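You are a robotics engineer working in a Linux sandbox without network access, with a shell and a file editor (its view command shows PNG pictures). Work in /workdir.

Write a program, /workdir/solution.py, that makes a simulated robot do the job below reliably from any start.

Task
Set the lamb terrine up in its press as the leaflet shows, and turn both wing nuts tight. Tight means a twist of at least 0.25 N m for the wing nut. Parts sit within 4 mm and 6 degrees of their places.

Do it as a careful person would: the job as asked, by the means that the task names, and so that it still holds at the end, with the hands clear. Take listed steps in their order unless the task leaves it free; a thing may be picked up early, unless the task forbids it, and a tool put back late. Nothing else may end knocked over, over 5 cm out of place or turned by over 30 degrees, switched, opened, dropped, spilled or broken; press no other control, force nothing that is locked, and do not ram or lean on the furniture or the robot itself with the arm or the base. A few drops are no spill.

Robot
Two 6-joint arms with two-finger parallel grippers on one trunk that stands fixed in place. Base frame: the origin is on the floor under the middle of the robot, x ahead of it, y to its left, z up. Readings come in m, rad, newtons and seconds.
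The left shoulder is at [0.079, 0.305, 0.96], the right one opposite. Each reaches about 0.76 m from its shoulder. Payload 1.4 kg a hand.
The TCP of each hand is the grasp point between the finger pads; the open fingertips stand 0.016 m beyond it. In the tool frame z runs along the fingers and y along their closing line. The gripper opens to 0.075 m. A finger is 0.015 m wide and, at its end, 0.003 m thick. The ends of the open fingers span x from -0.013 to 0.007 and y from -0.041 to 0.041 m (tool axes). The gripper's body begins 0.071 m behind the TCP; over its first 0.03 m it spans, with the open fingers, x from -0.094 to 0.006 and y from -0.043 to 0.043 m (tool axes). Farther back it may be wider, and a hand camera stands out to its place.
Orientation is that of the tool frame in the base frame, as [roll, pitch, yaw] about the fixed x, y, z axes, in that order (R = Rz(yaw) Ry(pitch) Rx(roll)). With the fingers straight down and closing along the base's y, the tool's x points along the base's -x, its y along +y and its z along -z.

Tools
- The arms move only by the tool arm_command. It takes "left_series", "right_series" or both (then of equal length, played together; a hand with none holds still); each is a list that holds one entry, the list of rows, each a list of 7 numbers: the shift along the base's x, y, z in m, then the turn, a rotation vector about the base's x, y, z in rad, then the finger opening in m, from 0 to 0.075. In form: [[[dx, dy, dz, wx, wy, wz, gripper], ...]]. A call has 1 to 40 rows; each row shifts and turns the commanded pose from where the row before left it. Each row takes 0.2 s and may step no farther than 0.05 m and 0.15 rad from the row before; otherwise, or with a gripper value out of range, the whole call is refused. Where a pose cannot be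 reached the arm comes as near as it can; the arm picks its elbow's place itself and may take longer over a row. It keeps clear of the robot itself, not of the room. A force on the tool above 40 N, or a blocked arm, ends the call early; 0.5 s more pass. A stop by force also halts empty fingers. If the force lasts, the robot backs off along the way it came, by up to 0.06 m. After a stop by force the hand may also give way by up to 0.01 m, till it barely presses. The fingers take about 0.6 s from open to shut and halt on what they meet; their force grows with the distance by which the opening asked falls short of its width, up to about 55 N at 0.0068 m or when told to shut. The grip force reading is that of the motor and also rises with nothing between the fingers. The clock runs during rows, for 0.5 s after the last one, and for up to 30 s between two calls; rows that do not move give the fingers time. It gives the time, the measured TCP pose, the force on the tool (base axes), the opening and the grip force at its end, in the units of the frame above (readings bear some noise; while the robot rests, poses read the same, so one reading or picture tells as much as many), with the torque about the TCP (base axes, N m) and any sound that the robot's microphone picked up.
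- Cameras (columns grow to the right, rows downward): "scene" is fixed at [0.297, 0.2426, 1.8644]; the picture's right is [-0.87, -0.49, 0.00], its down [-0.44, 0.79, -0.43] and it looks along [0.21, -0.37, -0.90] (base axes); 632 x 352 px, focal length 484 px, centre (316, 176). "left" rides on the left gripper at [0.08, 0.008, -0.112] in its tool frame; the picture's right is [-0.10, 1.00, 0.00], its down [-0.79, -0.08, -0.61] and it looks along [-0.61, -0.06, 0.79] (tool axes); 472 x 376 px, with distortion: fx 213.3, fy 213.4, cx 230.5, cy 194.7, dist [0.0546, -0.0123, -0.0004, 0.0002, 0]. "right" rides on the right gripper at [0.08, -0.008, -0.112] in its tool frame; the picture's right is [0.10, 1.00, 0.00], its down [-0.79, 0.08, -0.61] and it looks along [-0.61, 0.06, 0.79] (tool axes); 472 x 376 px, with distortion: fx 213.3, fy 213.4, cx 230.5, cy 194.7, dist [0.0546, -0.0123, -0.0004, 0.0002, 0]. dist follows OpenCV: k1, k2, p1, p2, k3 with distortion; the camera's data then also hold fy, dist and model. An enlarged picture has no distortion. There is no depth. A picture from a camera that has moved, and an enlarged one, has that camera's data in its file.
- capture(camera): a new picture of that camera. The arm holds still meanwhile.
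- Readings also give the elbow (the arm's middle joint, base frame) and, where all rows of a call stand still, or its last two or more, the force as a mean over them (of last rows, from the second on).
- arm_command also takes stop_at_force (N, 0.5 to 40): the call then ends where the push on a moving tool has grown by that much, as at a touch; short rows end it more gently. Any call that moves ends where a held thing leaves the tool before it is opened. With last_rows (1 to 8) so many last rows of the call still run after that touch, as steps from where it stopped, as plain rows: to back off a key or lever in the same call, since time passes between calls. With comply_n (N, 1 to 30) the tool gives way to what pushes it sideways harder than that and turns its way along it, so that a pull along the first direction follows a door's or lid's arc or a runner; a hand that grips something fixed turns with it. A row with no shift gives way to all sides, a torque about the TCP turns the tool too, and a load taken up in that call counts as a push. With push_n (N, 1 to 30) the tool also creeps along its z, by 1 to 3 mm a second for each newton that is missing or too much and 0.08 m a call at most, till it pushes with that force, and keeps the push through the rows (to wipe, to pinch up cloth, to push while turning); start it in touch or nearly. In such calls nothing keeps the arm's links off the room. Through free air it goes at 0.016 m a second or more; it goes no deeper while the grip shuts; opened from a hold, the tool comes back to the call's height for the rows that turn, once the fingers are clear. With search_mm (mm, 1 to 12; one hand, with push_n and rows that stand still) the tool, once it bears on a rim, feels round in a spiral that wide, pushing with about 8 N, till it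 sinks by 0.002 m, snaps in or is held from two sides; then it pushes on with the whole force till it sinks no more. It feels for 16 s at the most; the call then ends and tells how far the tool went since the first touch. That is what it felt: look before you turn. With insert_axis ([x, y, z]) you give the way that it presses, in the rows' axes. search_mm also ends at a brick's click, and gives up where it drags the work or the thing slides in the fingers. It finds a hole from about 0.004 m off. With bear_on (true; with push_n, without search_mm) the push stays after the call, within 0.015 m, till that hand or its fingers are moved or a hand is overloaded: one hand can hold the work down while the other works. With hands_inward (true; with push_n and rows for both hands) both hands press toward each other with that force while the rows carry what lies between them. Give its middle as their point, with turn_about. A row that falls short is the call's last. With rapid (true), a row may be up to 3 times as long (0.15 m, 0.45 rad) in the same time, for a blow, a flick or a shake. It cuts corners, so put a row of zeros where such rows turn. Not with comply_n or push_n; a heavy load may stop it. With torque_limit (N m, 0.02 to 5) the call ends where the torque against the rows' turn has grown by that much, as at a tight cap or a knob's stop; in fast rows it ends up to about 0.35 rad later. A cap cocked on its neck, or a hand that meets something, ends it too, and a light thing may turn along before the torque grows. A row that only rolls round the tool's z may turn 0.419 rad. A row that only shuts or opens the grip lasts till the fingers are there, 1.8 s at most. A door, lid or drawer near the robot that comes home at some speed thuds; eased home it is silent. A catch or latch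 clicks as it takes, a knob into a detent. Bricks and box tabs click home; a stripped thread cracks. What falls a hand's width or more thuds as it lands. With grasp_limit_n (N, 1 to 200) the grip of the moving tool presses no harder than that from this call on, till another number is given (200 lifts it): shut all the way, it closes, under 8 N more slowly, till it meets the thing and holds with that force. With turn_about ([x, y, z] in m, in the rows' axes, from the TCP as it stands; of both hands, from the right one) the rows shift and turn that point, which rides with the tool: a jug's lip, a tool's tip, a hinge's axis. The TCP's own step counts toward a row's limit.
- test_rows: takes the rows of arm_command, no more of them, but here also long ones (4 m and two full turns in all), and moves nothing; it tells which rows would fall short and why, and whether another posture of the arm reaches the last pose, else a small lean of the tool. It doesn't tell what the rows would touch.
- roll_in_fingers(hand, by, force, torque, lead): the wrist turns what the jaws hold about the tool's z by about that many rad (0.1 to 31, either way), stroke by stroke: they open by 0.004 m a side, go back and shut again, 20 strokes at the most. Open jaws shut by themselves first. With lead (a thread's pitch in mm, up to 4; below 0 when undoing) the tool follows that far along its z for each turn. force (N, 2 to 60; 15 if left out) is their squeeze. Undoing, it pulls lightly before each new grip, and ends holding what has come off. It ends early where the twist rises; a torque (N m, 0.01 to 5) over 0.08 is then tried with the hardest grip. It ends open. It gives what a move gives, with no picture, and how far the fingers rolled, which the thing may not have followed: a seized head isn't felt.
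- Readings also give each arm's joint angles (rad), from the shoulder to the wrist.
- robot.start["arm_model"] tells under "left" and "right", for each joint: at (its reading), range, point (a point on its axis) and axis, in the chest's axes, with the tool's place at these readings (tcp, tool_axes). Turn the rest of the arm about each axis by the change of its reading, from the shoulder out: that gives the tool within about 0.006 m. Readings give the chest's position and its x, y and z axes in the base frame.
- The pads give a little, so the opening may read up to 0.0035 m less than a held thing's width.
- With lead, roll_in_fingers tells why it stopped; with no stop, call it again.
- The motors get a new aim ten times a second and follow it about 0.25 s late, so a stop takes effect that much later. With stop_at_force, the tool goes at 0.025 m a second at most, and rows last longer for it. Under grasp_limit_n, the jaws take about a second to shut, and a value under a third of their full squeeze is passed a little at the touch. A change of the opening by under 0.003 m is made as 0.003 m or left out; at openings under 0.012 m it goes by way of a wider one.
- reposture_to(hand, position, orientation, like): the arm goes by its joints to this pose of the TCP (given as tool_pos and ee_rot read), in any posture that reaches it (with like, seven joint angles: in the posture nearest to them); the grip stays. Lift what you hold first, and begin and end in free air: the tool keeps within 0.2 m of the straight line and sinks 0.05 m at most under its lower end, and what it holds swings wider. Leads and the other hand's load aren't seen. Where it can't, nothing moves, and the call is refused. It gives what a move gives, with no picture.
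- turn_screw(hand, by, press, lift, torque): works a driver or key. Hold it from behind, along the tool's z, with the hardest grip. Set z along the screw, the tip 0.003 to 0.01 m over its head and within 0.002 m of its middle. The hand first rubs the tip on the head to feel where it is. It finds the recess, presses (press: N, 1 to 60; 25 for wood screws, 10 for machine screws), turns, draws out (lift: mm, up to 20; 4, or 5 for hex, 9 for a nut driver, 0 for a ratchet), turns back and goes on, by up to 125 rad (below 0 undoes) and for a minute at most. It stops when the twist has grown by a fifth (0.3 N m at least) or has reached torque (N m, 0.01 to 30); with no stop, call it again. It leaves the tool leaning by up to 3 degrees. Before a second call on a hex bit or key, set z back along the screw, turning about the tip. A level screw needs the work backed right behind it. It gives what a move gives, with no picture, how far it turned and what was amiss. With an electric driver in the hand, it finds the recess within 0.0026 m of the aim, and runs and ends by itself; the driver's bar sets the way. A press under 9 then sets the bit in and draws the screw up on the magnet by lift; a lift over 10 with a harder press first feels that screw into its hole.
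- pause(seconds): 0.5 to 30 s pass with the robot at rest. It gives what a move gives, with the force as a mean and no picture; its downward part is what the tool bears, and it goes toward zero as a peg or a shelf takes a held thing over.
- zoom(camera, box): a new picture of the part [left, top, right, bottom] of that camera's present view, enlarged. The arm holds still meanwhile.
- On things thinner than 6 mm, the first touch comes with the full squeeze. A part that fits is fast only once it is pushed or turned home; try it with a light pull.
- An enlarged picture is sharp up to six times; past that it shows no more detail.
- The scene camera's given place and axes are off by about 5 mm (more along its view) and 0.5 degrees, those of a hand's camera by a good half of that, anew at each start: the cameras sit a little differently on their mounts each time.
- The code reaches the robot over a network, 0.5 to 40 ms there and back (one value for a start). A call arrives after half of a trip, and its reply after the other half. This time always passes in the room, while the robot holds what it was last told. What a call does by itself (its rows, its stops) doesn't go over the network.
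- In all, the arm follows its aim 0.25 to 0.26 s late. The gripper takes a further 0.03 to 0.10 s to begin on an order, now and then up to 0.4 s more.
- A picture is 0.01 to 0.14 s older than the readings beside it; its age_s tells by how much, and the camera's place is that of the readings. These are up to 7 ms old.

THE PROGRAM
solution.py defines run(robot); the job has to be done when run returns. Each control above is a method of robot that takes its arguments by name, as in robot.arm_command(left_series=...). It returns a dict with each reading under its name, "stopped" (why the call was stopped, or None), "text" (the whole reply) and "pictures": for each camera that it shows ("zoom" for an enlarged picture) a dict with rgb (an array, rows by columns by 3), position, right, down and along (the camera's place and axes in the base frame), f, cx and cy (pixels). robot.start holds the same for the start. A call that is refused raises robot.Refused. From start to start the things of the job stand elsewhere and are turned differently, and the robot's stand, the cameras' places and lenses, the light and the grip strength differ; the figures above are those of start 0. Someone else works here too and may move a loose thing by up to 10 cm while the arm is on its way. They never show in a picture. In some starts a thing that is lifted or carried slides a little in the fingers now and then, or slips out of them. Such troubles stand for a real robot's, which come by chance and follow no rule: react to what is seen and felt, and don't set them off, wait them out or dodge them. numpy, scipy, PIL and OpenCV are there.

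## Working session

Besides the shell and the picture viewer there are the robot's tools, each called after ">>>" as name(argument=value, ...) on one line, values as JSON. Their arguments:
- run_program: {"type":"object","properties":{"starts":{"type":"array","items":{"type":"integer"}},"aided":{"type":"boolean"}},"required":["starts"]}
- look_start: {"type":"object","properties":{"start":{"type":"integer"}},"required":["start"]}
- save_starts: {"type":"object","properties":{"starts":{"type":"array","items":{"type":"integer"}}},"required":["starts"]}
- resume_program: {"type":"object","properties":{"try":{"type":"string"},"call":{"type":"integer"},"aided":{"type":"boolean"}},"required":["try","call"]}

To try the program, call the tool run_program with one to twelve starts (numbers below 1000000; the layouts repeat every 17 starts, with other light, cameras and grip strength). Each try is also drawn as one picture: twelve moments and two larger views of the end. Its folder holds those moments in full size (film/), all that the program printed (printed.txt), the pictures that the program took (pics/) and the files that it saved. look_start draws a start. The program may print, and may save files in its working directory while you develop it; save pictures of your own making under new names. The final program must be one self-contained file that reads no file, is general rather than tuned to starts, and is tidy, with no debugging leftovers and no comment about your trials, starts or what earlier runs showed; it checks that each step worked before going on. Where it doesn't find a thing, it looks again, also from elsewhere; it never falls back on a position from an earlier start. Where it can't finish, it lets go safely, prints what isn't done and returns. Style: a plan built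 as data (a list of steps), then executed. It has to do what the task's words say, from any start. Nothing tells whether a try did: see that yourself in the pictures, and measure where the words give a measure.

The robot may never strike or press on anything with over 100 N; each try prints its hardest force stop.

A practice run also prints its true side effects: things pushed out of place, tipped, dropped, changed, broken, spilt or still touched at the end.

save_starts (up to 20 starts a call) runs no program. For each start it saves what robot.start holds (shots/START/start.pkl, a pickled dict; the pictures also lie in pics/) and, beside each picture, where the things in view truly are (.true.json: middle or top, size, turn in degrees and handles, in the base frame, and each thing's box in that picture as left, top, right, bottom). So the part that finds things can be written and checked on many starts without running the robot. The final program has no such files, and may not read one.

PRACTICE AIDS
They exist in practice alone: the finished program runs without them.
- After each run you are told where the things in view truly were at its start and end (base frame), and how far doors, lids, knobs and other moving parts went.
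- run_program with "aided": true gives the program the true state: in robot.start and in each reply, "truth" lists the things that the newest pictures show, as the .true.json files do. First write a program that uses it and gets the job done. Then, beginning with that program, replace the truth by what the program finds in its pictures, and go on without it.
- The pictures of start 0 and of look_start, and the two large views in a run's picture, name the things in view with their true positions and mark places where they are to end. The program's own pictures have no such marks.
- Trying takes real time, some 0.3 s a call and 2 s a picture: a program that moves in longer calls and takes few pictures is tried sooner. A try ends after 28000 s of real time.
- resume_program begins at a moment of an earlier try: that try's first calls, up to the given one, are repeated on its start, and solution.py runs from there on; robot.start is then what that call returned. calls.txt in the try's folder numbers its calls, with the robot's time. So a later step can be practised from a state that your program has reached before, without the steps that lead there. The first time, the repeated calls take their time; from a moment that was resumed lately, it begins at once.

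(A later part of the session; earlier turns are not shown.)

```bash
cd /workdir/dev; cat a_geom.py b_shape.py c_parts.py
```

```text
"""Sets a terrine up in its press and tightens the two wing nuts."""
import functools
import itertools

import cv2
import numpy as np
from scipy.linalg import block_diag
from scipy.spatial import ConvexHull
from scipy.spatial.transform import Rotation

# ---------------------------------------------------------------- poses

X_AXIS, Y_AXIS, UP = np.eye(3)
ORIGIN = np.zeros(3)
MM = 0.001
DEG = np.pi / 180


def unit(v):
    v = np.asarray(v, float)
    return v / (np.linalg.norm(v, axis=-1, keepdims=True) + 1e-12)


def skew(v):
    return np.array([[0.0, -v[2], v[1]], [v[2], 0.0, -v[0]], [-v[1], v[0], 0.0]])


def turn(vector):
    """The rotation matrix of a rotation vector."""
    return cv2.Rodrigues(np.asarray(vector, float))[0]


def turn_vector(matrix):
    return Rotation.from_matrix(matrix).as_rotvec()


def pose(position=(0, 0, 0), rotation=None):
    """A pose, or an array of poses, as 4 by 4 matrices."""
    rotation = np.eye(3) if rotation is None else rotation
    out = np.zeros(np.broadcast_shapes(np.shape(position)[:-1], np.shape(rotation)[:-2]) + (4, 4))
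    out[..., :3, :3], out[..., :3, 3], out[..., 3, 3] = rotation, position, 1
    return out


def flat_pose(x, y, z, yaw):
    return pose((x, y, z), turn(UP * yaw))


def inverse(a):
    back = np.swapaxes(a[..., :3, :3], -1, -2)
    return pose(-(back @ a[..., :3, 3:])[..., 0], back)


def apply(a, points):
    """Points of a pose's own frame in the outer frame; for an array of poses, all points for each pose."""
    offset = a[:3, 3] if a.ndim == 2 else a[..., None, :3, 3]
    return np.asarray(points) @ np.swapaxes(a[..., :3, :3], -1, -2) + offset


def nudged(a, step, about=None):
    """Pose a, turned by step[3:] about its origin or the given point, and shifted by step[:3]."""
    rotation, about = turn(step[3:]), a[:3, 3] if about is None else about
    return pose(about + rotation @ (a[:3, 3] - about) + step[:3], rotation @ a[:3, :3])


def turned(vector, about=ORIGIN):
    return nudged(np.eye(4), np.r_[ORIGIN, vector], np.asarray(about, float))


def shifted(a, offset):
    return pose(a[..., :3, 3] + offset, a[..., :3, :3])


def lifted(a, rise):
    return shifted(a, UP * rise)


def backed(tool, distance):
    return tool @ pose(-UP * distance)


def difference(a, b):
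    """The step that nudges pose b onto pose a."""
    return np.r_[a[:3, 3] - b[:3, 3], turn_vector(a[:3, :3] @ b[:3, :3].T)]


def yaw_of(a):
    return np.arctan2(a[1, 0], a[0, 0])


def tilt_of(a):
    return np.arccos(np.clip(a[2, 2], -1, 1))


def wrap(angle, period=2 * np.pi):
    return (angle + period / 2) % period - period / 2


def twist_about(point, axes=np.eye(3)):
    """Maps a step (shift, turn about the point), given in these axes, to a twist about the origin."""
    out = np.zeros((6, 6))
    out[:3, :3] = out[3:, 3:] = axes
    out[:3, 3:] = skew(point) @ axes
    return out


def align(a, b):
    """The smallest rotation that takes direction a to direction b."""
    axis = np.cross(a, b)
    return turn(unit(axis) * np.arctan2(np.linalg.norm(axis), np.dot(a, b)))


def spread_of(shift, angle):
    """Six standard deviations from those of a shift (mm) and of a turn (degrees), each one or three numbers."""
    return np.r_[np.broadcast_to(shift, 3) * MM, np.broadcast_to(angle, 3) * DEG]



# ---------------------------------------------------------------- shapes

CREASE, OUTLINE, INNER, LIMB = range(4)


class Shape:
    """A rigid thing in its own frame: sampled edges for the cameras, convex solids for cover and clearance."""

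    def __init__(self, spacing):
        self.spacing = spacing
        self.rows, self.solids = [], []

    def sample(self, point, tangent, face_a, face_b, radius, kind, weight):
        self.rows.append(np.r_[point, unit(tangent), unit(face_a), unit(face_b), radius, kind, weight])

    def line(self, a, b, face_a, face_b, radius=0.0, kind=CREASE, weight=1.0, spacing=None):
        """A straight edge between two faces; a and b lie on the axis of its rounding."""
        a, b = np.asarray(a, float), np.asarray(b, float)
        count = max(1, round(np.linalg.norm(b - a) / (spacing or self.spacing) + 0.013))
        for share in (np.arange(count) + 0.5) / count:
            self.sample(a + share * (b - a), b - a, face_a, face_b, radius, kind, weight)

    def ring(self, centre, radius, facing, side=1, fillet=0.0, kind=CREASE, weight=1.0, count=24):
        """A circular edge between a face that looks up or down and a wall that looks out or in."""
        for angle in np.arange(count) * 2 * np.pi / count:
            out = np.array([np.cos(angle), np.sin(angle), 0.0])
            point = centre + out * (radius - side * fillet) - UP * facing * fillet
            wall = out * side if side else UP * facing
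            self.sample(point, np.cross(UP, out), UP * facing, wall, fillet, kind, weight)

    def frame(self, centre, length, width, corner, facing, side=1, fillet=0.0, kind=CREASE, weight=1.0):
        """The same for a rectangle with rounded corners."""
        half = np.array([length / 2, width / 2, 0.0])
        centre = np.asarray(centre, float) - UP * facing * fillet
        for out in (X_AXIS, Y_AXIS, -X_AXIS, -Y_AXIS):
            along = np.cross(UP, out)
            middle = centre + out * (abs(out @ half) - side * fillet)
            reach = along * (abs(along @ half) - corner)
            wall = out * side if side else UP * facing
            self.line(middle - reach, middle + reach, UP * facing, wall, fillet, kind, weight)

    def rod(self, centre, radius, low, high, weight=1.0, spacing=None):
        """The two sides of an upright cylinder."""
        for sign in (1, -1):
            self.line(centre + UP * low, centre + UP * high, UP, UP, sign * radius, LIMB, weight, spacing)

    def box(self, centre, length, width, low, high, corner=0.0, fillet=0.0, foot=1.0, solid=True):
        centre = np.asarray(centre, float)
        self.frame(centre + UP * high, length, width, corner, 1, 1, fillet)
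        if foot:
            self.frame(centre + UP * low, length, width, corner, -1, 1, fillet, weight=foot)
        for sx in (1, -1):
            for sy in (1, -1):
                axis = centre + [sx * (length / 2 - corner), sy * (width / 2 - corner), 0]
                self.line(axis + UP * (low + fillet), axis + UP * (high - fillet), X_AXIS * sx, Y_AXIS * sy,
                          corner, OUTLINE)
        if solid:
            self.block(centre, length, width, low, high)

    def block(self, centre, length, width, low, high):
        self.solid([np.add(centre, [x * length / 2, y * width / 2, z])
                    for x in (1, -1) for y in (1, -1) for z in (low, high)])

    def drum(self, centre, radius, low, high):
        self.solid([np.add(centre, [radius * np.cos(a), radius * np.sin(a), z])
                    for a in np.arange(10) * np.pi / 5 for z in (low, high)])

    def walls(self, length, width, thickness, low, high):
        for sign in (1, -1):
            self.block([0, sign * (width - thickness) / 2, 0], length, thickness, low, high)
            self.block([sign * (length - thickness) / 2, 0, 0], thickness, width, low, high)

    def solid(self, corners):
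        corners = np.array(corners, float)
        self.solids.append((corners, np.unique(ConvexHull(corners).equations.round(7), axis=0)))

    def finish(self, grain=0.008):
        rows = np.array(self.rows).reshape(-1, 15)
        self.point, self.tangent, self.face_a, self.face_b = (rows[:, k:k + 3] for k in (0, 3, 6, 9))
        self.radius, self.kind, self.weight = rows[:, 12:].T
        self.corners = np.vstack([corners for corners, _ in self.solids])
        self.low, self.high = self.corners.min(0), self.corners.max(0)
        self.middle = (self.low + self.high) / 2
        self.size = np.linalg.norm(self.high - self.low)
        skin = [self.corners]
        for corners, _ in self.solids:
            faces = ConvexHull(corners).simplices
            for a, b in corners[np.unique(np.sort(np.r_[faces[:, :2], faces[:, 1:], faces[:, ::2]]), axis=0)]:
                skin.append(np.linspace(a, b, int(np.linalg.norm(b - a) / grain) + 2))
        skin = np.vstack(skin)
        first = np.unique(np.floor(skin / grain), axis=0, return_index=True)[1]
        self.skin = skin[np.union1d(first, np.arange(len(self.corners)))]
        self.hull = self.corners[ConvexHull(self.corners).vertices]
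        return self

    def edges(self, eye):
        """Indices and places of the edge samples that face an eye, and which of them are outlines."""
        ray = eye - self.point
        across = unit(np.cross(self.tangent, ray))
        bisector = unit(self.face_a + self.face_b)
        outward = across * np.sign(np.sum(across * bisector, 1) + 1e-9)[:, None]
        a, b = (np.sum(face * ray, 1) > 0 for face in (self.face_a, self.face_b))
        outline = (a != b) | (self.kind == LIMB)
        offset = np.where((self.kind == LIMB)[:, None], across, np.where(outline[:, None], outward, bisector))
        shown = np.select([self.kind == CREASE, self.kind == OUTLINE, self.kind == INNER], [a | b, a != b, a & b], True)
        shown &= np.abs(np.sum(unit(ray) * self.tangent, 1)) < 0.97
        index = np.flatnonzero(shown)
        return index, (self.point + offset * self.radius[:, None])[index], outline[index]

    def covers(self, points, eye, grow):
        """Which of the points this shape hides from the eye."""
        hidden = np.zeros(len(points), bool)
        ray = eye - points
        for _, planes in self.solids:
            start = points @ planes[:, :3].T + planes[:, 3] - np.reshape(grow, (-1, 1))
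            slope = ray @ planes[:, :3].T
            crossing = -start / np.where(np.abs(slope) < 1e-12, 1e-12, slope)
            enter = np.where(slope < 0, crossing, 0).max(1)
            leave = np.where(slope >= 0, crossing, 1).min(1)
            hidden |= np.maximum(enter, 0) < np.minimum(leave, 1)
        return hidden

    def distance(self, points, within):
        """A lower bound of each point's distance from the shape, up to a limit; below zero inside it."""
        out = np.full(points.shape[:-1], within)
        near = ((points > self.low - within) & (points < self.high + within)).all(-1)
        if near.any():
            points = points[near]
            out[near] = np.min([(points @ planes[:, :3].T + planes[:, 3]).max(-1) for _, planes in self.solids], axis=0)
        return np.minimum(out, within)

    def top(self, place, points):
        """The height of the placed shape's top over each of the points; zero beside it."""
        out = np.zeros(len(points))
        for corners, planes in self.solids:
            corners = apply(place, corners)
            near = np.flatnonzero(((points[:, :2] > corners.min(0)[:2]) & (points[:, :2] < corners.max(0)[:2])).all(1))
            normals = planes[:, :3] @ place[:3, :3].T
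            slope = np.where(np.abs(normals[:, 2]) < 1e-9, 1e-9, normals[:, 2])
            crossing = -((points[near] * [1, 1, 0] - place[:3, 3]) @ normals.T + planes[:, 3]) / slope
            upper, lower = crossing[:, slope > 0].min(1), crossing[:, slope < 0].max(1)
            out[near] = np.maximum(out[near], np.where(upper > lower, upper, 0))
        return out


def clearance(shape, places, others, within=0.02):
    """For each place of a shape, its distance from the nearest of the other placed shapes, up to a limit."""
    out = np.full(len(places), within)
    for other, other_place in others:
        relative = inverse(other_place) @ places
        hull = apply(relative, shape.hull)
        near = np.flatnonzero(((hull.max(1) > other.low - within) & (hull.min(1) < other.high + within)).all(1))
        if len(near):
            gap = other.distance(apply(relative[near], shape.skin), within).min(1)
            gap = np.minimum(gap, shape.distance(apply(inverse(relative[near]), other.skin), within).min(1))
            out[near] = np.minimum(out[near], gap)
    return out


# ---------------------------------------------------------------- the things

TABLE = 0.73
BOARD = 0.01
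POST, POST_TOP = 0.11, 0.172
FEET = np.array([(x, y, 0) for y in (0.047, -0.047) for x in (0.112, -0.112)])
FINGERTIP = 0.016
WIDE_OPEN = 0.075

# Colours in (log red/green, log blue/green): the middle, the width, and how far a window's glare may shift them.
GLARE = np.float32([-0.55, 0.83])
GREEN = (-0.22, -0.02), (0.14, 0.18), 0.26
BLUE = (-0.42, 0.55), (0.4, 0.35), 0.01
BRASS = (0.22, -0.75), (0.17, 0.22), 0.42
PINE = (0.22, -0.28), (0.1, 0.14), 0.2
WALNUT = (0.3, -0.24), (0.11, 0.15), 0.33
MEAT = (0.36, -0.17), (0.12, 0.13), 0.18
STEEL = (-0.03, 0.05), (0.18, 0.18), 0.22


def add_fittings(shape):
    """The pegs and rails on the parts board."""
    for y in (0.025, 0.085):
        shape.drum(Y_AXIS * y, 0.003, BOARD, BOARD + 0.016)
        shape.block(Y_AXIS * (y - 0.12), 0.036, 0.008, BOARD, BOARD + 0.008)
    return shape


def board_shape(depth, fitted):
    shape = Shape(0.006)
    shape.box(ORIGIN, depth, 0.27, 0, BOARD, 0.002, 0.001, foot=0.5)
    return (add_fittings(shape) if fitted else shape).finish(0.012)


def blocks_shape(*spans):
    """Plain blocks, each given by its lowest and highest corner."""
    shape = Shape(1)
    for low, high in spans:
        shape.solid(list(itertools.product(*zip(low, high))))
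    return shape.finish(0.03)


def base_shape():
    shape = Shape(0.005)
    shape.box(ORIGIN, 0.26, 0.125, 0.003, 0.025, 0.003, 0.0018, foot=0.4)
    for foot in FEET:
        shape.block(foot, 0.008, 0.008, 0, 0.003)
    for sign in (1, -1):
        foot = X_AXIS * sign * POST
        shape.rod(foot, 0.004, 0.034, POST_TOP - 0.031)
        shape.rod(foot, 0.0038, POST_TOP - 0.029, POST_TOP - 0.001, spacing=0.002)
        shape.ring(foot + UP * POST_TOP, 0.0039, 1, fillet=0.0012, kind=OUTLINE, count=16)
        shape.drum(foot, 0.004, 0.025, POST_TOP)
        shape.drum(foot, 0.0075, 0.025, 0.0305)
        for x, y in ((0.05, 0.0495), (0.05, -0.0495), (0.0925, 0.025), (0.0925, -0.025)):
            stud = np.array([sign * x, y, 0.0])
            shape.rod(stud, 0.0035, 0.025, 0.029, spacing=0.002)
            shape.ring(stud + UP * 0.025, 0.0035, -1, kind=OUTLINE, weight=0.6, count=8)
            shape.block(stud, 0.006, 0.006, 0.025, 0.031)
    return shape.finish()


def pan_shape():
    shape = Shape(0.004)
    shape.frame(UP * 0.016, 0.175, 0.089, 0.008, 1, 1, 0.0005)
    shape.frame(UP * 0.016, 0.171, 0.085, 0.007, 1, -1, 0.0005)
    shape.frame(ORIGIN, 0.175, 0.089, 0.008, -1, 1, 0.002, weight=0.5)
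    shape.walls(0.175, 0.089, 0.002, 0, 0.016)
    shape.block(ORIGIN, 0.175, 0.089, 0, 0.002)
    for sign in (1, -1):
        shape.box(Y_AXIS * sign * 0.032, 0.07, 0.003, 0.002, 0.005, 0, 0.0005, foot=0)
        shape.box(X_AXIS * sign * 0.078, 0.003, 0.036, 0.002, 0.005, 0, 0.0005, foot=0)
    return shape.finish()


def mould_shape():
    shape = Shape(0.004)
    shape.box(ORIGIN, 0.15, 0.058, 0, 0.06, 0.005, 0.001, foot=0.5, solid=False)
    shape.frame(UP * 0.06, 0.144, 0.052, 0.004, 1, -1, 0.0005)
    shape.frame(UP * 0.046, 0.144, 0.052, 0.004, 1, -1, 0, INNER, 0.7)
    shape.walls(0.15, 0.058, 0.003, 0, 0.06)
    shape.block(ORIGIN, 0.15, 0.058, 0, 0.046)
    return shape.finish()


def plate_shape():
    shape = Shape(0.004)
    shape.box(ORIGIN, 0.142, 0.05, 0, 0.008, 0.002, 0.001, foot=0.7)
    shape.box(ORIGIN, 0.1, 0.023, 0.008, 0.036, 0.002, 0.001, foot=0)
    shape.frame(UP * 0.008, 0.1, 0.023, 0.002, 1, 1, 0, INNER, 0.7)
    return shape.finish()


def beam_shape():
    shape = Shape(0.004)
    shape.box(ORIGIN, 0.25, 0.03, 0, 0.016)
    for sign in (1, -1):
        shape.ring(np.array([sign * POST, 0, 0.016]), 0.0045, 1, 0, count=20)
        shape.ring(np.array([sign * POST, 0, 0]), 0.0045, -1, 0, count=20)
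    return shape.finish()


def add_tube(shape, radius, bore, height, fillet):
    for z, facing in ((height, 1), (0.0, -1)):
        shape.ring(UP * z, radius, facing, 1, fillet, count=32)
        shape.ring(UP * z, bore, facing, 0, count=20)
    shape.rod(ORIGIN, radius, fillet, height - fillet)
    shape.drum(ORIGIN, radius, 0, height)


def tube_shape(*sizes):
    shape = Shape(0.0015)
    add_tube(shape, *sizes)
    return shape.finish(0.004)


def nut_shape():
    shape = Shape(0.0018)
    add_tube(shape, 0.008, 0.0042, 0.0105, 0.0004)
    wing = np.array([(5.3, 2.0), (8.3, 2.5), (14, 3.9), (20.6, 10.4), (21.5, 13), (20.7, 17.4), (19.3, 19.1),
                     (17.2, 19.8), (10.3, 17.6), (5.3, 10.6)]) * MM
    for sign in (1, -1):
        rim = np.c_[sign * wing[:, 0], np.zeros(len(wing)), wing[:, 1]]
        for side in (Y_AXIS, -Y_AXIS):
            for a, b in zip(rim[1:], rim[2:]):
                shape.line(a + side * 0.0018, b + side * 0.0018, side, np.cross(Y_AXIS, b - a) * sign)
        for k in (4, 6):
            faces = (np.cross(Y_AXIS, rim[j + 1] - rim[j]) * sign for j in (k - 1, k))
            shape.line(rim[k] - Y_AXIS * 0.0018, rim[k] + Y_AXIS * 0.0018, *faces, kind=OUTLINE)
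        shape.solid(np.r_[rim + Y_AXIS * 0.0018, rim - Y_AXIS * 0.0018])
    return shape.finish(0.004)


def add_fingers(shape, half):
    # Along the finger: its z, the x of its trailing edge and its thickness.
    sections = np.array([(16, -6.1, 2.9), (-11.4, -30.9, 7.6), (-48, -69, 22.5), (-72, -94, 22.5)]) * MM
    outline = np.array([(5.3, 15.4, -30.5), (5.15, 7.63, -11.4), (4.95, 2.86, 16), (4.95, 0.1, 16), (-6.1, 0.05, 16),
                        (-25.1, 0.15, -5)]) * MM + Y_AXIS * half
    for sign in (1, -1):
        for pair in (sections[:2], sections[1:]):
            shape.solid([(x, sign * (half + y), z) for z, back, thick in pair for x in (back, 0.0051) for y in (0, thick)])
        for a, b, spacing in zip(outline, outline[1:], (1.5, 1, 0.25, 1, 1.5)):
            shape.line(a * [1, sign, 1], b * [1, sign, 1], X_AXIS, X_AXIS, spacing=spacing * MM)


@functools.lru_cache(maxsize=None)
def gripper_shape(gap_mm=None, outer=True):
    """The hand in its tool frame: with fingers if a gap is given, and if outer with its camera, wrist and a margin."""
    shape, margin = Shape(0.001), 0.003 * outer
    if gap_mm is not None:
        add_fingers(shape, gap_mm * MM / 2)
    shape.block(X_AXIS * -0.044, 0.1 + 2 * margin, 0.086 + 2 * margin, -0.101, -0.071 + margin)
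    shape.drum(X_AXIS * -0.044, 0.034 + margin, -0.17, -0.101)
    if outer:
        shape.block(X_AXIS * -0.044, 0.1, 0.09, -0.26, -0.17)
        shape.block(X_AXIS * 0.04, 0.07, 0.03, -0.14, -0.118)
        shape.solid([(x * MM, y, z * MM) for x, z in ((95, -98), (64, -122), (111, -119), (80, -143))
                     for y in (0.026, -0.026)])
    return shape.finish(0.012)


class Grasp:
    """A way to hold a thing: the tool's pose in the thing's frame, with the point that the pads meet at."""

    def __init__(self, tool, point, width, opening, cost):
        self.tool, self.point, self.width, self.opening, self.cost = tool, np.array(point, float), width, opening, cost
        self.pinch = apply(inverse(tool), self.point)


def pinches(points, width, opening, leans, depths, closing=Y_AXIS, cost=0.0, lean_cost=0.3, above=UP):
    """Grasps from above at these points, leaning about the closing line, with the tips so deep past the point."""
    grasps = []
    for point, lean, depth, sign in itertools.product(points, leans, depths, (1, -1)):
        along = turn(closing * lean * DEG) @ -above
        rotation = np.c_[np.cross(sign * closing, along), sign * closing, along]
        tool = pose(np.array(point) + along * (depth - FINGERTIP), rotation) @ pose(X_AXIS * (0.0005 + 0.2 * depth))
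        price = cost + lean_cost * (lean / 45) ** 2 + 8 * abs(point[0]) + 250 * (max(depths) - depth)
        grasps.append(Grasp(tool, point, width, opening, price))
    return grasps


class Kind:
    """What all things of one sort share: shape, colour, symmetry, the ways they lie and the ways to hold them."""

    def __init__(self, shape, colour, paint, spins=2, flips=False, rolls=(0,), grasps=(), mass=0.02, skews=(), rocks=()):
        self.shape, self.colour, self.grasps, self.mass = shape, colour, list(grasps), mass
        # By how many degrees the closing line may be askew, and by how many a thing that is set down rights itself.
        self.skews, self.rocks = skews, rocks
        self.paint = np.array(list(itertools.product(*paint))) * MM
        self.round, self.small = spins > 2, shape.size < 0.06
        self.rests = [turned(X_AXIS * roll * DEG) for roll in rolls]
        overturns = [np.eye(4), turned(X_AXIS * np.pi, shape.middle)][:1 + flips]
        self.symmetries = np.array([over @ turned(UP * 2 * np.pi * k / spins) for over in overturns for k in range(spins)])

    def support(self, contour, place):
        """How well a view bears out a thing of this kind at a place in the camera's frame (0 to 1)."""
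        if not self.small:
            return contour.support()
        paint = contour.view.project(apply(place, self.paint))
        return contour.support() * min(1.0, 0.3 + 1.2 * contour.view.likeness(paint, self.colour).mean())


def make_kinds():
    def row(half, count):
        return np.linspace(-half, half, count)

    def along(offsets, z):
        return [(x * MM, 0, z * MM) for x in offsets]

    leans = range(-40, 41, 10)
    base = base_shape()
    posts = [grasp for heading in range(-60, 61, 10) for grasp in pinches(
        [(POST, 0, 0.125), (POST, 0, 0.105)], 0.008, 0.045, range(-85, 86, 5), [0.016], turn(UP * heading * DEG)[0],
        lean_cost=0)]
    room = clearance(gripper_shape(45), np.array([grasp.tool for grasp in posts]), [(base, np.eye(4))])
    posts = list(itertools.compress(posts, room > 0.012))
    tips = pinches(along([0], 14), 0.043, 0.057, range(-130, 131, 10), [0.004, 0.0025], X_AXIS, lean_cost=0.05)
    hub = [grasp for side in (Y_AXIS, -Y_AXIS) for grasp in pinches(
        [side * 0.005 + UP * 0.0053], 0.0105, 0.021, range(-30, 31, 10), [0.004, 0.002], UP, 0.3, above=side)]
    return {
        "mould board": Kind(board_shape(0.22, False), PINE, (row(104, 6), row(129, 6), [10])),
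        "parts board": Kind(board_shape(0.2, True), PINE, (row(94, 6), row(129, 6), [10]), spins=1),
        "base": Kind(base, GREEN, (row(120, 6), row(55, 4), [25]), mass=2.15, grasps=posts),
        "pan": Kind(pan_shape(), STEEL, (row(70, 5), row(24, 3), [2]), mass=0.2, skews=(5, 10, 15), grasps=pinches(
            [(x, 0.0435, 0.011) for x in (0, 0.012, -0.012)], 0.002, 0.013, leans, [0.005])),
        "mould": Kind(mould_shape(), MEAT, (row(60, 6), row(14, 3), [46]), mass=0.5, skews=(5, 10), grasps=pinches(
            along([0, 6, 12, 24], 50), 0.058, WIDE_OPEN, leans, [0.012])),
        "plate": Kind(plate_shape(), WALNUT, (row(44, 6), row(7, 3), [36]), mass=0.1, skews=(6, 12), grasps=pinches(
            along([0, 6, 15, 30], 29), 0.023, 0.038, leans, [0.01])),
        "beam": Kind(beam_shape(), WALNUT, (row(95, 8), row(10, 3), [16]), flips=True, rolls=(0, 30), mass=0.1,
                     skews=(5, 10, 15), grasps=pinches(along([0, 30, 55], 9), 0.03, 0.045, leans, [0.006, 0.004])),
        "spring": Kind(tube_shape(0.0088, 0.0055, 0.03, 0.0005), BLUE, (row(5, 2), row(5, 2), [5, 15, 25]), 24, True,
                       (0, 90, 65), pinches(along([0], 20), 0.018, 0.03, range(0, 91, 10), [0.006, 0.004]), rocks=(5, 10)),
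        "washer": Kind(tube_shape(0.012, 0.0043, 0.003, 0.0002), STEEL, (row(6, 2), row(6, 2), [3]), 24, True,
                       grasps=pinches(along([0], 1.5), 0.024, 0.036, range(0, 51, 10), [0.004, 0.0008, -0.0003])),
        "nut": Kind(nut_shape(), BRASS, ([-16, -13, -10, 10, 13, 16], [0], [9, 13]), rolls=(0, 90), grasps=tips + hub,
                    skews=(5,), rocks=(8, 16)),
    }
```

```bash
cd /workdir/dev; cat d_view.py e_arm.py
```

```text
# ---------------------------------------------------------------- pictures

def camera_pose(picture):
    axes = np.array([picture["right"], picture["down"], picture["along"]]).T
    return pose(picture["position"], Rotation.from_matrix(axes).as_matrix())


def pinhole(picture):
    """The image without distortion, its focal length and its centre."""
    rgb, f = np.ascontiguousarray(picture["rgb"], np.uint8), picture["f"]
    centre = np.array([picture["cx"], picture["cy"]]) - 0.5
    if picture.get("dist") is not None:
        lens = np.array([[f, 0, centre[0]], [0, picture.get("fy", f), centre[1]], [0, 0, 1]])
        f *= 1.07
        ideal = np.array([[f, 0, centre[0]], [0, f, centre[1]], [0, 0, 1]])
        rgb = cv2.undistort(rgb, lens, np.array(picture["dist"], float), None, ideal)
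    return rgb, f, centre


def mosaic(wide, tiles, scale):
    """One large image from enlarged parts of a wide picture, each brought to that picture's exposure."""
    rgb, f, centre = pinhole(wide)
    rgb, f, centre = cv2.resize(rgb, None, fx=scale, fy=scale), f * scale, (centre + 0.5) * scale - 0.5
    for tile, tile_f, tile_centre in map(pinhole, tiles):
        ratio = f / tile_f
        warp = np.c_[np.eye(2) * ratio, centre - ratio * tile_centre]
        shown = cv2.warpAffine(np.ones(tile.shape[:2], np.uint8), warp, rgb.shape[1::-1], flags=cv2.INTER_NEAREST) > 0
        tile = cv2.warpAffine(tile, warp, rgb.shape[1::-1], borderMode=cv2.BORDER_REPLICATE)[shown]
        rgb[shown] = np.clip(tile * (rgb[shown].mean(0) / tile.mean(0)), 0, 255)
    return rgb, f, centre


class View:
    """A pinhole image, with the maps of its edges and colours."""
    DIRECTIONS = 8

    def __init__(self, rgb, f, centre, cast=0.0):
        self.rgb, self.f, self.centre, self.cast = rgb, f, centre, cast
        self.height, self.width = rgb.shape[:2]
        log = np.log(cv2.GaussianBlur(rgb.astype(np.float32), (0, 0), 0.8) + 14)
        red, green, blue = cv2.split(log)
        self.tone = cv2.merge([log.mean(2), 2.4 * (red - green), 2.0 * (blue - green)])
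        self.hue = cv2.merge([red - green, blue - green]) - np.float32(cast)
        self.colours, self.responses = {}, {}

    def part(self, points, scale=1.0):
        """The part of the image round these points of the camera's frame."""
        pixels = self.project(points[points[:, 2] > 0.02])
        left, top = np.clip(pixels.min(0) - 8, 0, [self.width - 16, self.height - 16]).astype(int)
        right, bottom = np.clip(pixels.max(0) + 8, [left + 16, top + 16], [self.width, self.height]).astype(int)
        rgb = cv2.resize(self.rgb[top:bottom, left:right], None, fx=scale, fy=scale, interpolation=cv2.INTER_AREA)
        return View(rgb, self.f * scale, (self.centre - [left, top] + 0.5) * scale - 0.5, self.cast)

    def white(self):
        """The hue of the bright, nearly grey parts of the image."""
        bright = self.tone[..., 0] > np.median(self.tone[..., 0])
        hues, white = self.hue[bright & (self.rgb.max(2) < 250)], np.zeros(2)
        for reach in (0.25, 0.15, 0.1):
            near = np.linalg.norm(hues - white, axis=1) < reach
            white = np.median(hues[near], 0) if near.sum() > 200 else white
        return white + self.cast

    def likeness(self, pixels, colour):
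        """How much the pixels are of a colour (0 to 1)."""
        if colour not in self.colours:
            middle, width, glare = map(np.float32, colour)
            offset, drift = (self.hue - middle) / width, GLARE * glare / width
            offset -= np.clip(offset @ drift / (drift @ drift), 0, 1)[..., None] * drift
            self.colours[colour] = np.pad(np.exp(-0.5 * np.sum(offset ** 2, -1) ** 2)[1:-1, 1:-1], 1)
        return self.at(self.colours[colour], pixels)

    def at(self, image, pixels, *layer):
        column = np.clip(pixels[..., 0] + 0.5, 0, self.width - 1).astype(int)
        row = np.clip(pixels[..., 1] + 0.5, 0, self.height - 1).astype(int)
        return image[(*layer, row, column)]

    def project(self, points):
        return points[..., :2] / np.maximum(points[..., 2:], 1e-3) * self.f + self.centre

    def inside(self, pixels, border=3):
        return ((pixels >= border) & (pixels <= [self.width - 1 - border, self.height - 1 - border])).all(-1)

    def response(self, level):
        """For each direction, how much there is an edge across it within about 2**level pixels."""
        if level not in self.responses:
            smooth = cv2.GaussianBlur(self.tone, (0, 0), 0.8 + 0.25 * level)
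            dx, dy = (cv2.Sobel(smooth, cv2.CV_32F, *order, scale=1 / 8) for order in ((1, 0), (0, 1)))
            xx, xy, yy = ((a * b).sum(2) for a, b in ((dx, dx), (dx, dy), (dy, dy)))
            total = xx + yy + 1e-9
            strength = total / (total + 0.02 ** 2) * (0.6 + 0.4 * total / (total + 0.08 ** 2))
            maps = []
            reach = 2 ** level
            disc = cv2.getStructuringElement(cv2.MORPH_RECT, (reach | 1, reach | 1))
            for angle in np.arange(self.DIRECTIONS) * np.pi / self.DIRECTIONS:
                c, s = np.float32(np.cos(angle)), np.float32(np.sin(angle))
                share = (c * c * xx + 2 * c * s * xy + s * s * yy) / total
                maps.append(cv2.GaussianBlur(cv2.dilate(strength * share ** 4, disc), (0, 0), 0.5 * reach))
            self.responses[level] = np.array(maps)
        return self.responses[level]

    def edge_support(self, pixels, normals, level):
        direction = np.round(np.arctan2(normals[..., 1], normals[..., 0]) / np.pi * self.DIRECTIONS).astype(int)
        return self.at(self.response(level), pixels, direction % self.DIRECTIONS)

    def nearest_edges(self, pixels, normals, spread):
        """The offset along each normal to the likeliest edge, and how clear that edge is (0 to 1)."""
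        reach = int(2.5 * spread + 3)
        steps = np.arange(-reach, reach + 1)
        along = normals[:, ::-1] * [1, -1]
        profile = 0
        for side in (-1.5, 0, 1.5):
            at = ((pixels + side * along)[:, None] + normals[:, None] * steps[:, None]).astype(np.float32)
            profile = profile + cv2.remap(self.tone, at, None, cv2.INTER_LINEAR, borderMode=cv2.BORDER_REPLICATE) / 3
        # The slope is taken on linear brightness so that blur does not draw an edge toward its dark side.
        light = np.exp(profile[..., :1])
        slope = np.linalg.norm((profile[:, 2:] - profile[:, :-2]) * (light / light.mean(1, keepdims=True))[:, 1:-1], axis=2) / 2
        before, middle, after = slope[:, :-2], slope[:, 1:-1], slope[:, 2:]
        offset = steps[2:-2] + np.clip(0.5 * (before - after) / np.minimum(before - 2 * middle + after, -1e-9), -0.5, 0.5)
        merit = np.where((middle >= before) & (middle > after), middle, 0) * np.exp(-0.5 * (offset / spread) ** 2)
        best = np.arange(len(pixels)), merit.argmax(1)
        peak = np.where(merit[best] > 0, middle[best], 0)
        return offset[best], peak ** 2 / (peak ** 2 + 0.018 ** 2)


class Contour:
    """The visible edge samples of one shape in one view."""

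    def __init__(self, view, shape, place, covers, most=350):
        eye = inverse(place)[:3, 3]
        index, local, outline = shape.edges(eye)
        points = apply(place, local)
        keep = np.flatnonzero(view.inside(view.project(points)) & (points[:, 2] > 0.02))
        sunk = 0.4 * MM + 0.4 * shape.radius[index] * (shape.kind[index] != LIMB)
        keep = keep[~shape.covers(local[keep], eye, -sunk[keep])]
        for other, other_place, grow in covers:
            if len(keep):
                back = inverse(other_place)
                keep = keep[~other.covers(apply(back, points[keep]), back[:3, 3], grow)]
        if len(keep) > most:
            keep = keep[np.linspace(0, len(keep) - 1, most).astype(int)]
        self.view, self.index, self.local = view, index[keep], local[keep]
        self.tangent = shape.tangent[self.index]
        self.weight = shape.weight[self.index] * np.where(outline[keep], 1.0, 0.6)
        self.move(place)

    def move(self, place):
        self.points = apply(place, self.local)
        self.pixels = self.view.project(self.points)
        heading = self.view.project(self.points + self.tangent @ place[:3, :3].T * 1e-4) - self.pixels
        self.normals = unit(heading[:, ::-1] * [1, -1])
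        self.scale = self.view.f / np.maximum(self.points[:, 2], 0.02)

    def gradient(self, direction):
        """How each pixel moves along the given image direction for a twist about the camera."""
        direction = np.broadcast_to(direction, self.pixels.shape)
        flat = self.points[:, :2] / self.points[:, 2:]
        pull = np.c_[direction, -np.sum(direction * flat, 1)] * self.scale[:, None]
        return np.c_[pull, np.cross(self.points, pull)]

    def support(self):
        """The share of the samples that lie on an edge of the picture."""
        if len(self.index) < 6:
            return 0.0
        tolerance = 0.8 + 0.4 * MM * np.median(self.scale)
        offset, clear = self.view.nearest_edges(self.pixels, self.normals, tolerance)
        return np.average(clear * np.exp(-0.5 * (offset / tolerance) ** 2), weights=self.weight)


def coarse_fit(view, contours, twists, random):
    """Searches the whole prior, in whitened coordinates, for the step that lays the contours on edges."""
    motion = np.concatenate([np.stack([c.gradient(d) @ t for d in np.eye(2)], 1) for c, t in zip(contours, twists)])
    pixels, normals = (np.concatenate([getattr(c, key) for c in contours]) for key in ("pixels", "normals"))
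    weight = np.concatenate([c.weight * np.sqrt(60 / max(len(c.weight), 15)) for c in contours])
    keep = random.permutation(len(pixels))[:260]
    motion, pixels, normals, weight = motion[keep], pixels[keep], normals[keep], weight[keep]
    _, gains, modes = np.linalg.svd(motion.reshape(-1, motion.shape[2]) / np.sqrt(len(keep)), full_matrices=False)
    modes = modes[:12][gains[:12] > 0.7]
    if not len(modes):
        return np.zeros(motion.shape[2])
    gains, motion = gains[:len(modes)], (motion @ modes.T).astype(np.float32)

    def merit(steps, level):
        moved = pixels + np.moveaxis(motion @ steps.T.astype(np.float32), 2, 0)
        return 70 * view.edge_support(moved, normals, level) @ weight / weight.sum() - 0.5 * np.sum(steps ** 2, 1)

    top = int(np.clip(np.log2(gains[0] / 1.5), 0, 4))
    steps = random.normal(0, 1.15, (2500, len(modes)))
    steps[0] = 0
    steps = steps[np.argsort(-merit(steps, top))[:60]]
    for level in np.repeat(np.arange(top, -1, -1), 2):
        spread = np.minimum(0.7, 0.55 * 2 ** level / gains)
        trials = steps[:, None] + random.normal(0, 1, (len(steps), 900 // len(steps), len(modes))) * spread
        trials[:, 0] = steps
        merits = merit(trials.reshape(-1, len(modes)), level).reshape(len(steps), -1)
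        steps = trials[np.arange(len(steps)), merits.argmax(1)][np.argsort(-merits.max(1))[:max(6, len(steps) * 3 // 5)]]
    return steps[0] @ modes


def edge_equations(contour, twist, spread):
    """The weighted normal equations that draw a contour onto its nearest edges."""
    noise = np.hypot(0.5, 0.25 * MM * contour.scale)
    width = max(spread, 1.2 * np.median(noise))
    offset, clear = contour.view.nearest_edges(contour.pixels, contour.normals, width)
    weight = contour.weight * clear / (1 + (offset / (0.7 * width)) ** 2) ** 2 / noise ** 2
    weight /= max(1.0, len(offset) / 40)
    rows = contour.gradient(contour.normals)
    return twist.T @ (rows.T * weight @ rows) @ twist, twist.T @ (rows.T @ (weight * offset))


def fit_edges(view, shapes, places, twists, covers, random):
    """Finds the step, in whitened coordinates, that lays the shapes on the view's edges.

    places(step) gives their poses in the camera's frame and twists their derivatives. Returns the step, its
    information matrix and the contours."""
    def trace(step):
        placed = list(zip(shapes, places(step)))
        return [Contour(view, shape, place, covers + [(*other, -0.3 * MM) for other in placed[:k] + placed[k + 1:]])
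                for k, (shape, place) in enumerate(placed)]

    size = twists[0].shape[1]
    step, information = np.zeros(size), np.eye(size)
    contours = trace(step)
    shown = [k for k, contour in enumerate(contours) if len(contour.index) >= 8]
    if not shown:
        return step, information, contours
    step = coarse_fit(view, [contours[k] for k in shown], [twists[k] for k in shown], random)
    for count, spread in enumerate((4, 3, 2, 2, 1.5, 1, 1)):
        if count in (0, 3):
            contours = trace(step)
        information, pull = np.eye(size), -step
        for contour, place, twist in zip(contours, places(step), twists):
            contour.move(place)
            if len(contour.index) >= 8:
                matrix, vector = edge_equations(contour, twist, spread)
                information, pull = information + matrix, pull + vector
        step = step + np.linalg.solve(information, pull)
    for contour, place in zip(contours, places(step)):
        contour.move(place)
    return step, information, contours


# ---------------------------------------------------------------- arms

def spins(axis, angles):
    """Rotation matrices about one coordinate axis, for an array of angles."""
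    i, j = (axis + 1) % 3, (axis + 2) % 3
    out = np.zeros(np.shape(angles) + (3, 3))
    out[..., axis, axis] = 1
    out[..., i, i] = out[..., j, j] = np.cos(angles)
    out[..., j, i] = np.sin(angles)
    out[..., i, j] = -out[..., j, i]
    return out


class Chain:
    """One arm's kinematics. Angles count from the posture with the arm ahead and the fingers straight down."""
    JOINTS = [0, 1, 3, 4, 5, 6]
    AXES = [2, 1, 1, 1, 0, 2]
    REFERENCE = np.array([0, 0, 1, 1, 1, 0]) * np.pi / 2

    def __init__(self, model, chest):
        at, limits, points, axes = (np.array(model[key])[self.JOINTS] for key in ("at", "range", "point", "axis"))
        moved, places, signs = pose(chest), [], []
        for point, axis, angle, k in zip(points, unit(axes), self.REFERENCE - at, self.AXES):
            places.append(apply(moved, point))
            signs.append(np.sign(moved[k, :3] @ axis))
            moved = moved @ pose(point, turn(axis * angle)) @ pose(-point)
        wrist = np.array([places[5][0], places[0][1], places[4][2]])
        self.limits = np.sort((limits - self.REFERENCE[:, None]) * np.array(signs)[:, None], 1)
        self.foot = places[0]
        self.links = np.diff([*places[:4], wrist, wrist, apply(moved, model["tcp"])], axis=0) * [1, 0, 1]
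        self.down = np.diag([-1.0, 1.0, -1.0])

    def frames(self, angles):
        """For postures, the tool's pose and each joint's place and axis."""
        angles = np.asarray(angles, float)
        rotation, place, places, axes = np.eye(3), self.foot + np.zeros(angles.shape[:-1] + (3,)), [], []
        for k, axis in enumerate(self.AXES):
            rotation = rotation @ spins(axis, angles[..., k])
            places.append(place)
            axes.append(rotation[..., axis])
            place = place + rotation @ self.links[k]
        return pose(place, rotation @ self.down), np.stack(places, -2), np.stack(axes, -2)

    def tool(self, angles):
        return self.frames(angles)[0]

    def solve(self, tools):
        """The postures for tool poses, and how far each stays from full stretch (about rad; below zero if beyond)."""
        rotation = tools[..., :3, :3] @ self.down
        wrist = tools[..., :3, 3] - rotation @ self.links[5] - self.foot
        heading = np.arctan2(wrist[..., 1], wrist[..., 0])
        local = spins(2, -heading) @ rotation
        pitch = np.arctan2(local[..., 0, 2], local[..., 2, 2])
        side = np.arcsin(np.clip(-local[..., 1, 2], -1, 1))
        roll = np.arctan2(local[..., 1, 0], local[..., 1, 1])
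        span = (spins(2, -heading) @ wrist[..., None])[..., 0] - spins(1, pitch) @ self.links[3] - self.links[0]
        upper, fore = np.linalg.norm(self.links[1:3], axis=1)
        length = np.maximum(np.linalg.norm(span, axis=-1), 1e-6)
        bend = np.arccos(np.clip((length ** 2 - upper ** 2 - fore ** 2) / (2 * upper * fore), -1, 1))
        slope = np.arctan2(span[..., 0], span[..., 2]) - np.arctan2(fore * np.sin(bend), upper + fore * np.cos(bend))
        rest = np.arctan2(self.links[1:3, 0], self.links[1:3, 2])
        shoulder, elbow = slope - rest[0], bend - rest[1] + rest[0]
        angles = np.stack([heading, shoulder, elbow, wrap(pitch - shoulder - elbow), side, roll], -1)
        return angles, 5 * (upper + fore - length)

    def margin(self, angles):
        return np.minimum(angles - self.limits[:, 0], self.limits[:, 1] - angles).min(-1)


class Hand:
    """One arm: what it reads, what it was last told, and how far its readings are believed to be off.

    Its errors are, for each joint, an offset, a flex under gravity and a play, and a small wander of the tool."""
    STIFFNESS = np.array([80, 80, 80, 10, 10, 10])
    WANDER = spread_of(0.6, 0.15)

    def __init__(self, name, start, belief):
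        self.name, self.side = name, 1 if name == "left" else -1
        self.chain = Chain(start["arm_model"][name], np.array(start["chest position"]))
        self.errors, self.play, self.trim, self.load = np.zeros(24), np.zeros(6), np.zeros(6), 0.0
        self.errors[6:12] = np.array([0, 0.5, 0.3, 7, 4, 0]) * 1e-3
        belief.add(self, np.r_[np.array([30, 25, 20, 45, 30, 30, 0, 1.2, 1.2, 3.5, 5, 3, *[2.5] * 6]) * 1e-3, self.WANDER])
        self.noted = np.zeros(6)
        self.note(start)
        self.aim, self.opening, self.held = self.angles, WIDE_OPEN, None
        self.camera = Camera(name, start["pictures"][name], belief, self)
        self.rest = pose((0.09, self.side * 0.52, 1.0), turn(UP * self.side * 1.43) @ self.chain.down)

    def note(self, reply, way=()):
        """Takes in the readings of a reply, after a move by way of these postures."""
        self.gap, self.moment = reply[self.name + "_finger_gap"], np.array(reply[self.name + "_moment"])
        self.set_reading(pose(reply[self.name + "_tool_pos"],
                              Rotation.from_euler("xyz", reply[self.name + "_ee_rot"]).as_matrix()))
        changes = np.diff([self.noted, *way, self.angles], axis=0)
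        for change in changes:
            self.play = np.clip(self.play + change / 0.01, -1, 1)
        self.wander(np.exp(-0.02 - np.linalg.norm(changes, axis=1).sum() / 0.4))
        self.noted = self.angles

    def set_reading(self, read):
        self.read, self.angles = read, self.chain.solve(read)[0]

    def wander(self, kept):
        """Forgets all but this share of the tool's wander."""
        self.errors[18:] *= kept
        self.belief.redefine(self, self.belief.rows(self, np.diag(np.r_[np.ones(18), np.full(6, kept)])))
        self.belief.loosen(self.belief.rows(self, np.eye(24)[18:]).T * self.WANDER * np.sqrt(1 - kept ** 2))

    def torques(self, angles):
        """The torques of gravity at the joints: of the arm's own weight, and of its load."""
        tool, places, axes = self.chain.frames(angles)
        joint = np.moveaxis(places, -2, 0)
        weights = [(0.9, (joint[1] + joint[2]) / 2, 1), (0.9, (joint[2] + joint[3]) / 2, 2), (0.4, joint[3], 2),
                   (0.4, joint[5], 4), (0.9, tool[..., :3, :] @ [-0.03, 0, -0.12, 1], 5), (self.load, tool[..., :3, 3], 5)]
        lever = np.cross(-9.81 * UP, axes)
        torques = [mass * np.sum((point[..., None, :] - places) * lever, -1) * (np.arange(6) <= last)
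                   for mass, point, last in weights]
        return sum(torques[:-1]), torques[-1]

    def bias(self, angles, errors):
        return errors[:6] + errors[6:12] * sum(self.torques(angles)) + errors[12:18] * self.play

    def tool_at(self, angles, errors=None):
        """Where the tool truly is at these readings."""
        errors = self.errors if errors is None else errors
        tool = self.chain.tool(angles + self.bias(angles, errors))
        return pose(tool[..., :3, 3] + errors[18:21], turn(errors[21:]) @ tool[..., :3, :3])

    def place(self, step=None):
        return self.tool_at(self.angles, None if step is None else self.errors + step[self.slot])

    def twists(self):
        tool, places, axes = self.chain.frames(self.angles + self.bias(self.angles, self.errors))
        joints = np.c_[np.cross(places, axes), axes].T
        return self.belief.rows(self, np.c_[joints, joints * sum(self.torques(self.angles)), joints * self.play,
                                            twist_about(tool[:3, 3])])

    def correct(self, step):
        self.errors = self.errors + step[self.slot]

    def postures(self, tools):
        """About the readings at which the tool truly has these poses, and how far they stay from the arm's limits."""
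        true, stretch = self.chain.solve(tools)
        angles = true - self.bias(self.angles, self.errors)
        return angles, np.minimum(stretch, self.chain.margin(angles))

    def exact(self, tools):
        """The readings at which the tool truly has these poses."""
        angles, true = self.postures(tools)[0], self.chain.solve(tools)[0]
        for _ in range(3):
            angles = angles + true - self.chain.solve(self.tool_at(angles))[0]
        return angles

    def raised(self, angles, rise, pull):
        """A posture with the tool so much higher and nearer, and as near as it takes to reach that height."""
        if not rise and not pull:
            return angles
        tool = self.chain.tool(angles)
        inward = unit((self.chain.foot - tool[:3, 3]) * [1, 1, 0])
        postures, stretch = self.chain.solve(shifted(tool, UP * rise + np.arange(pull, 0.3, 0.01)[:, None] * inward))
        return np.clip(postures[np.argmax(stretch > 0.08)], *(self.chain.limits + [0.06, -0.06]).T)

    def aims(self, postures):
        """What the arm is to be told so that it comes to these postures in spite of its load and its friction."""
        return postures - self.torques(postures)[1] / self.STIFFNESS + self.trim

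    def told(self):
        """The posture that the present aim stands for."""
        posture = self.angles
        for _ in range(4):
            posture = posture + self.aim - self.aims(posture)
        return posture

    def rows(self, aims, openings):
        """The rows from the present aim through these aims."""
        tools = self.chain.tool(np.vstack([self.aim, aims]))
        return np.c_[[difference(b, a) for a, b in zip(tools, tools[1:])], np.broadcast_to(openings, len(aims))]

    def arm_shape(self):
        """The forearm and the upper arm, roughly, in the base frame."""
        shape, joints = Shape(1), self.chain.frames(self.angles)[1]
        for ends in (joints[1:3], joints[2:4]):
            shape.solid([end + 0.06 * sign * axis for end in ends for sign in (1, -1) for axis in np.eye(3)])
        return shape.finish(0.03)


def line(a, b, step, step_turn=0.1):
    """Poses from a, which is left out, straight to b."""
    change = difference(b, a)
    count = int(max(np.linalg.norm(change[:3]) / step, np.linalg.norm(change[3:]) / step_turn)) + 1
    return np.array([nudged(a, change * (k + 1) / count) for k in range(count)])
```

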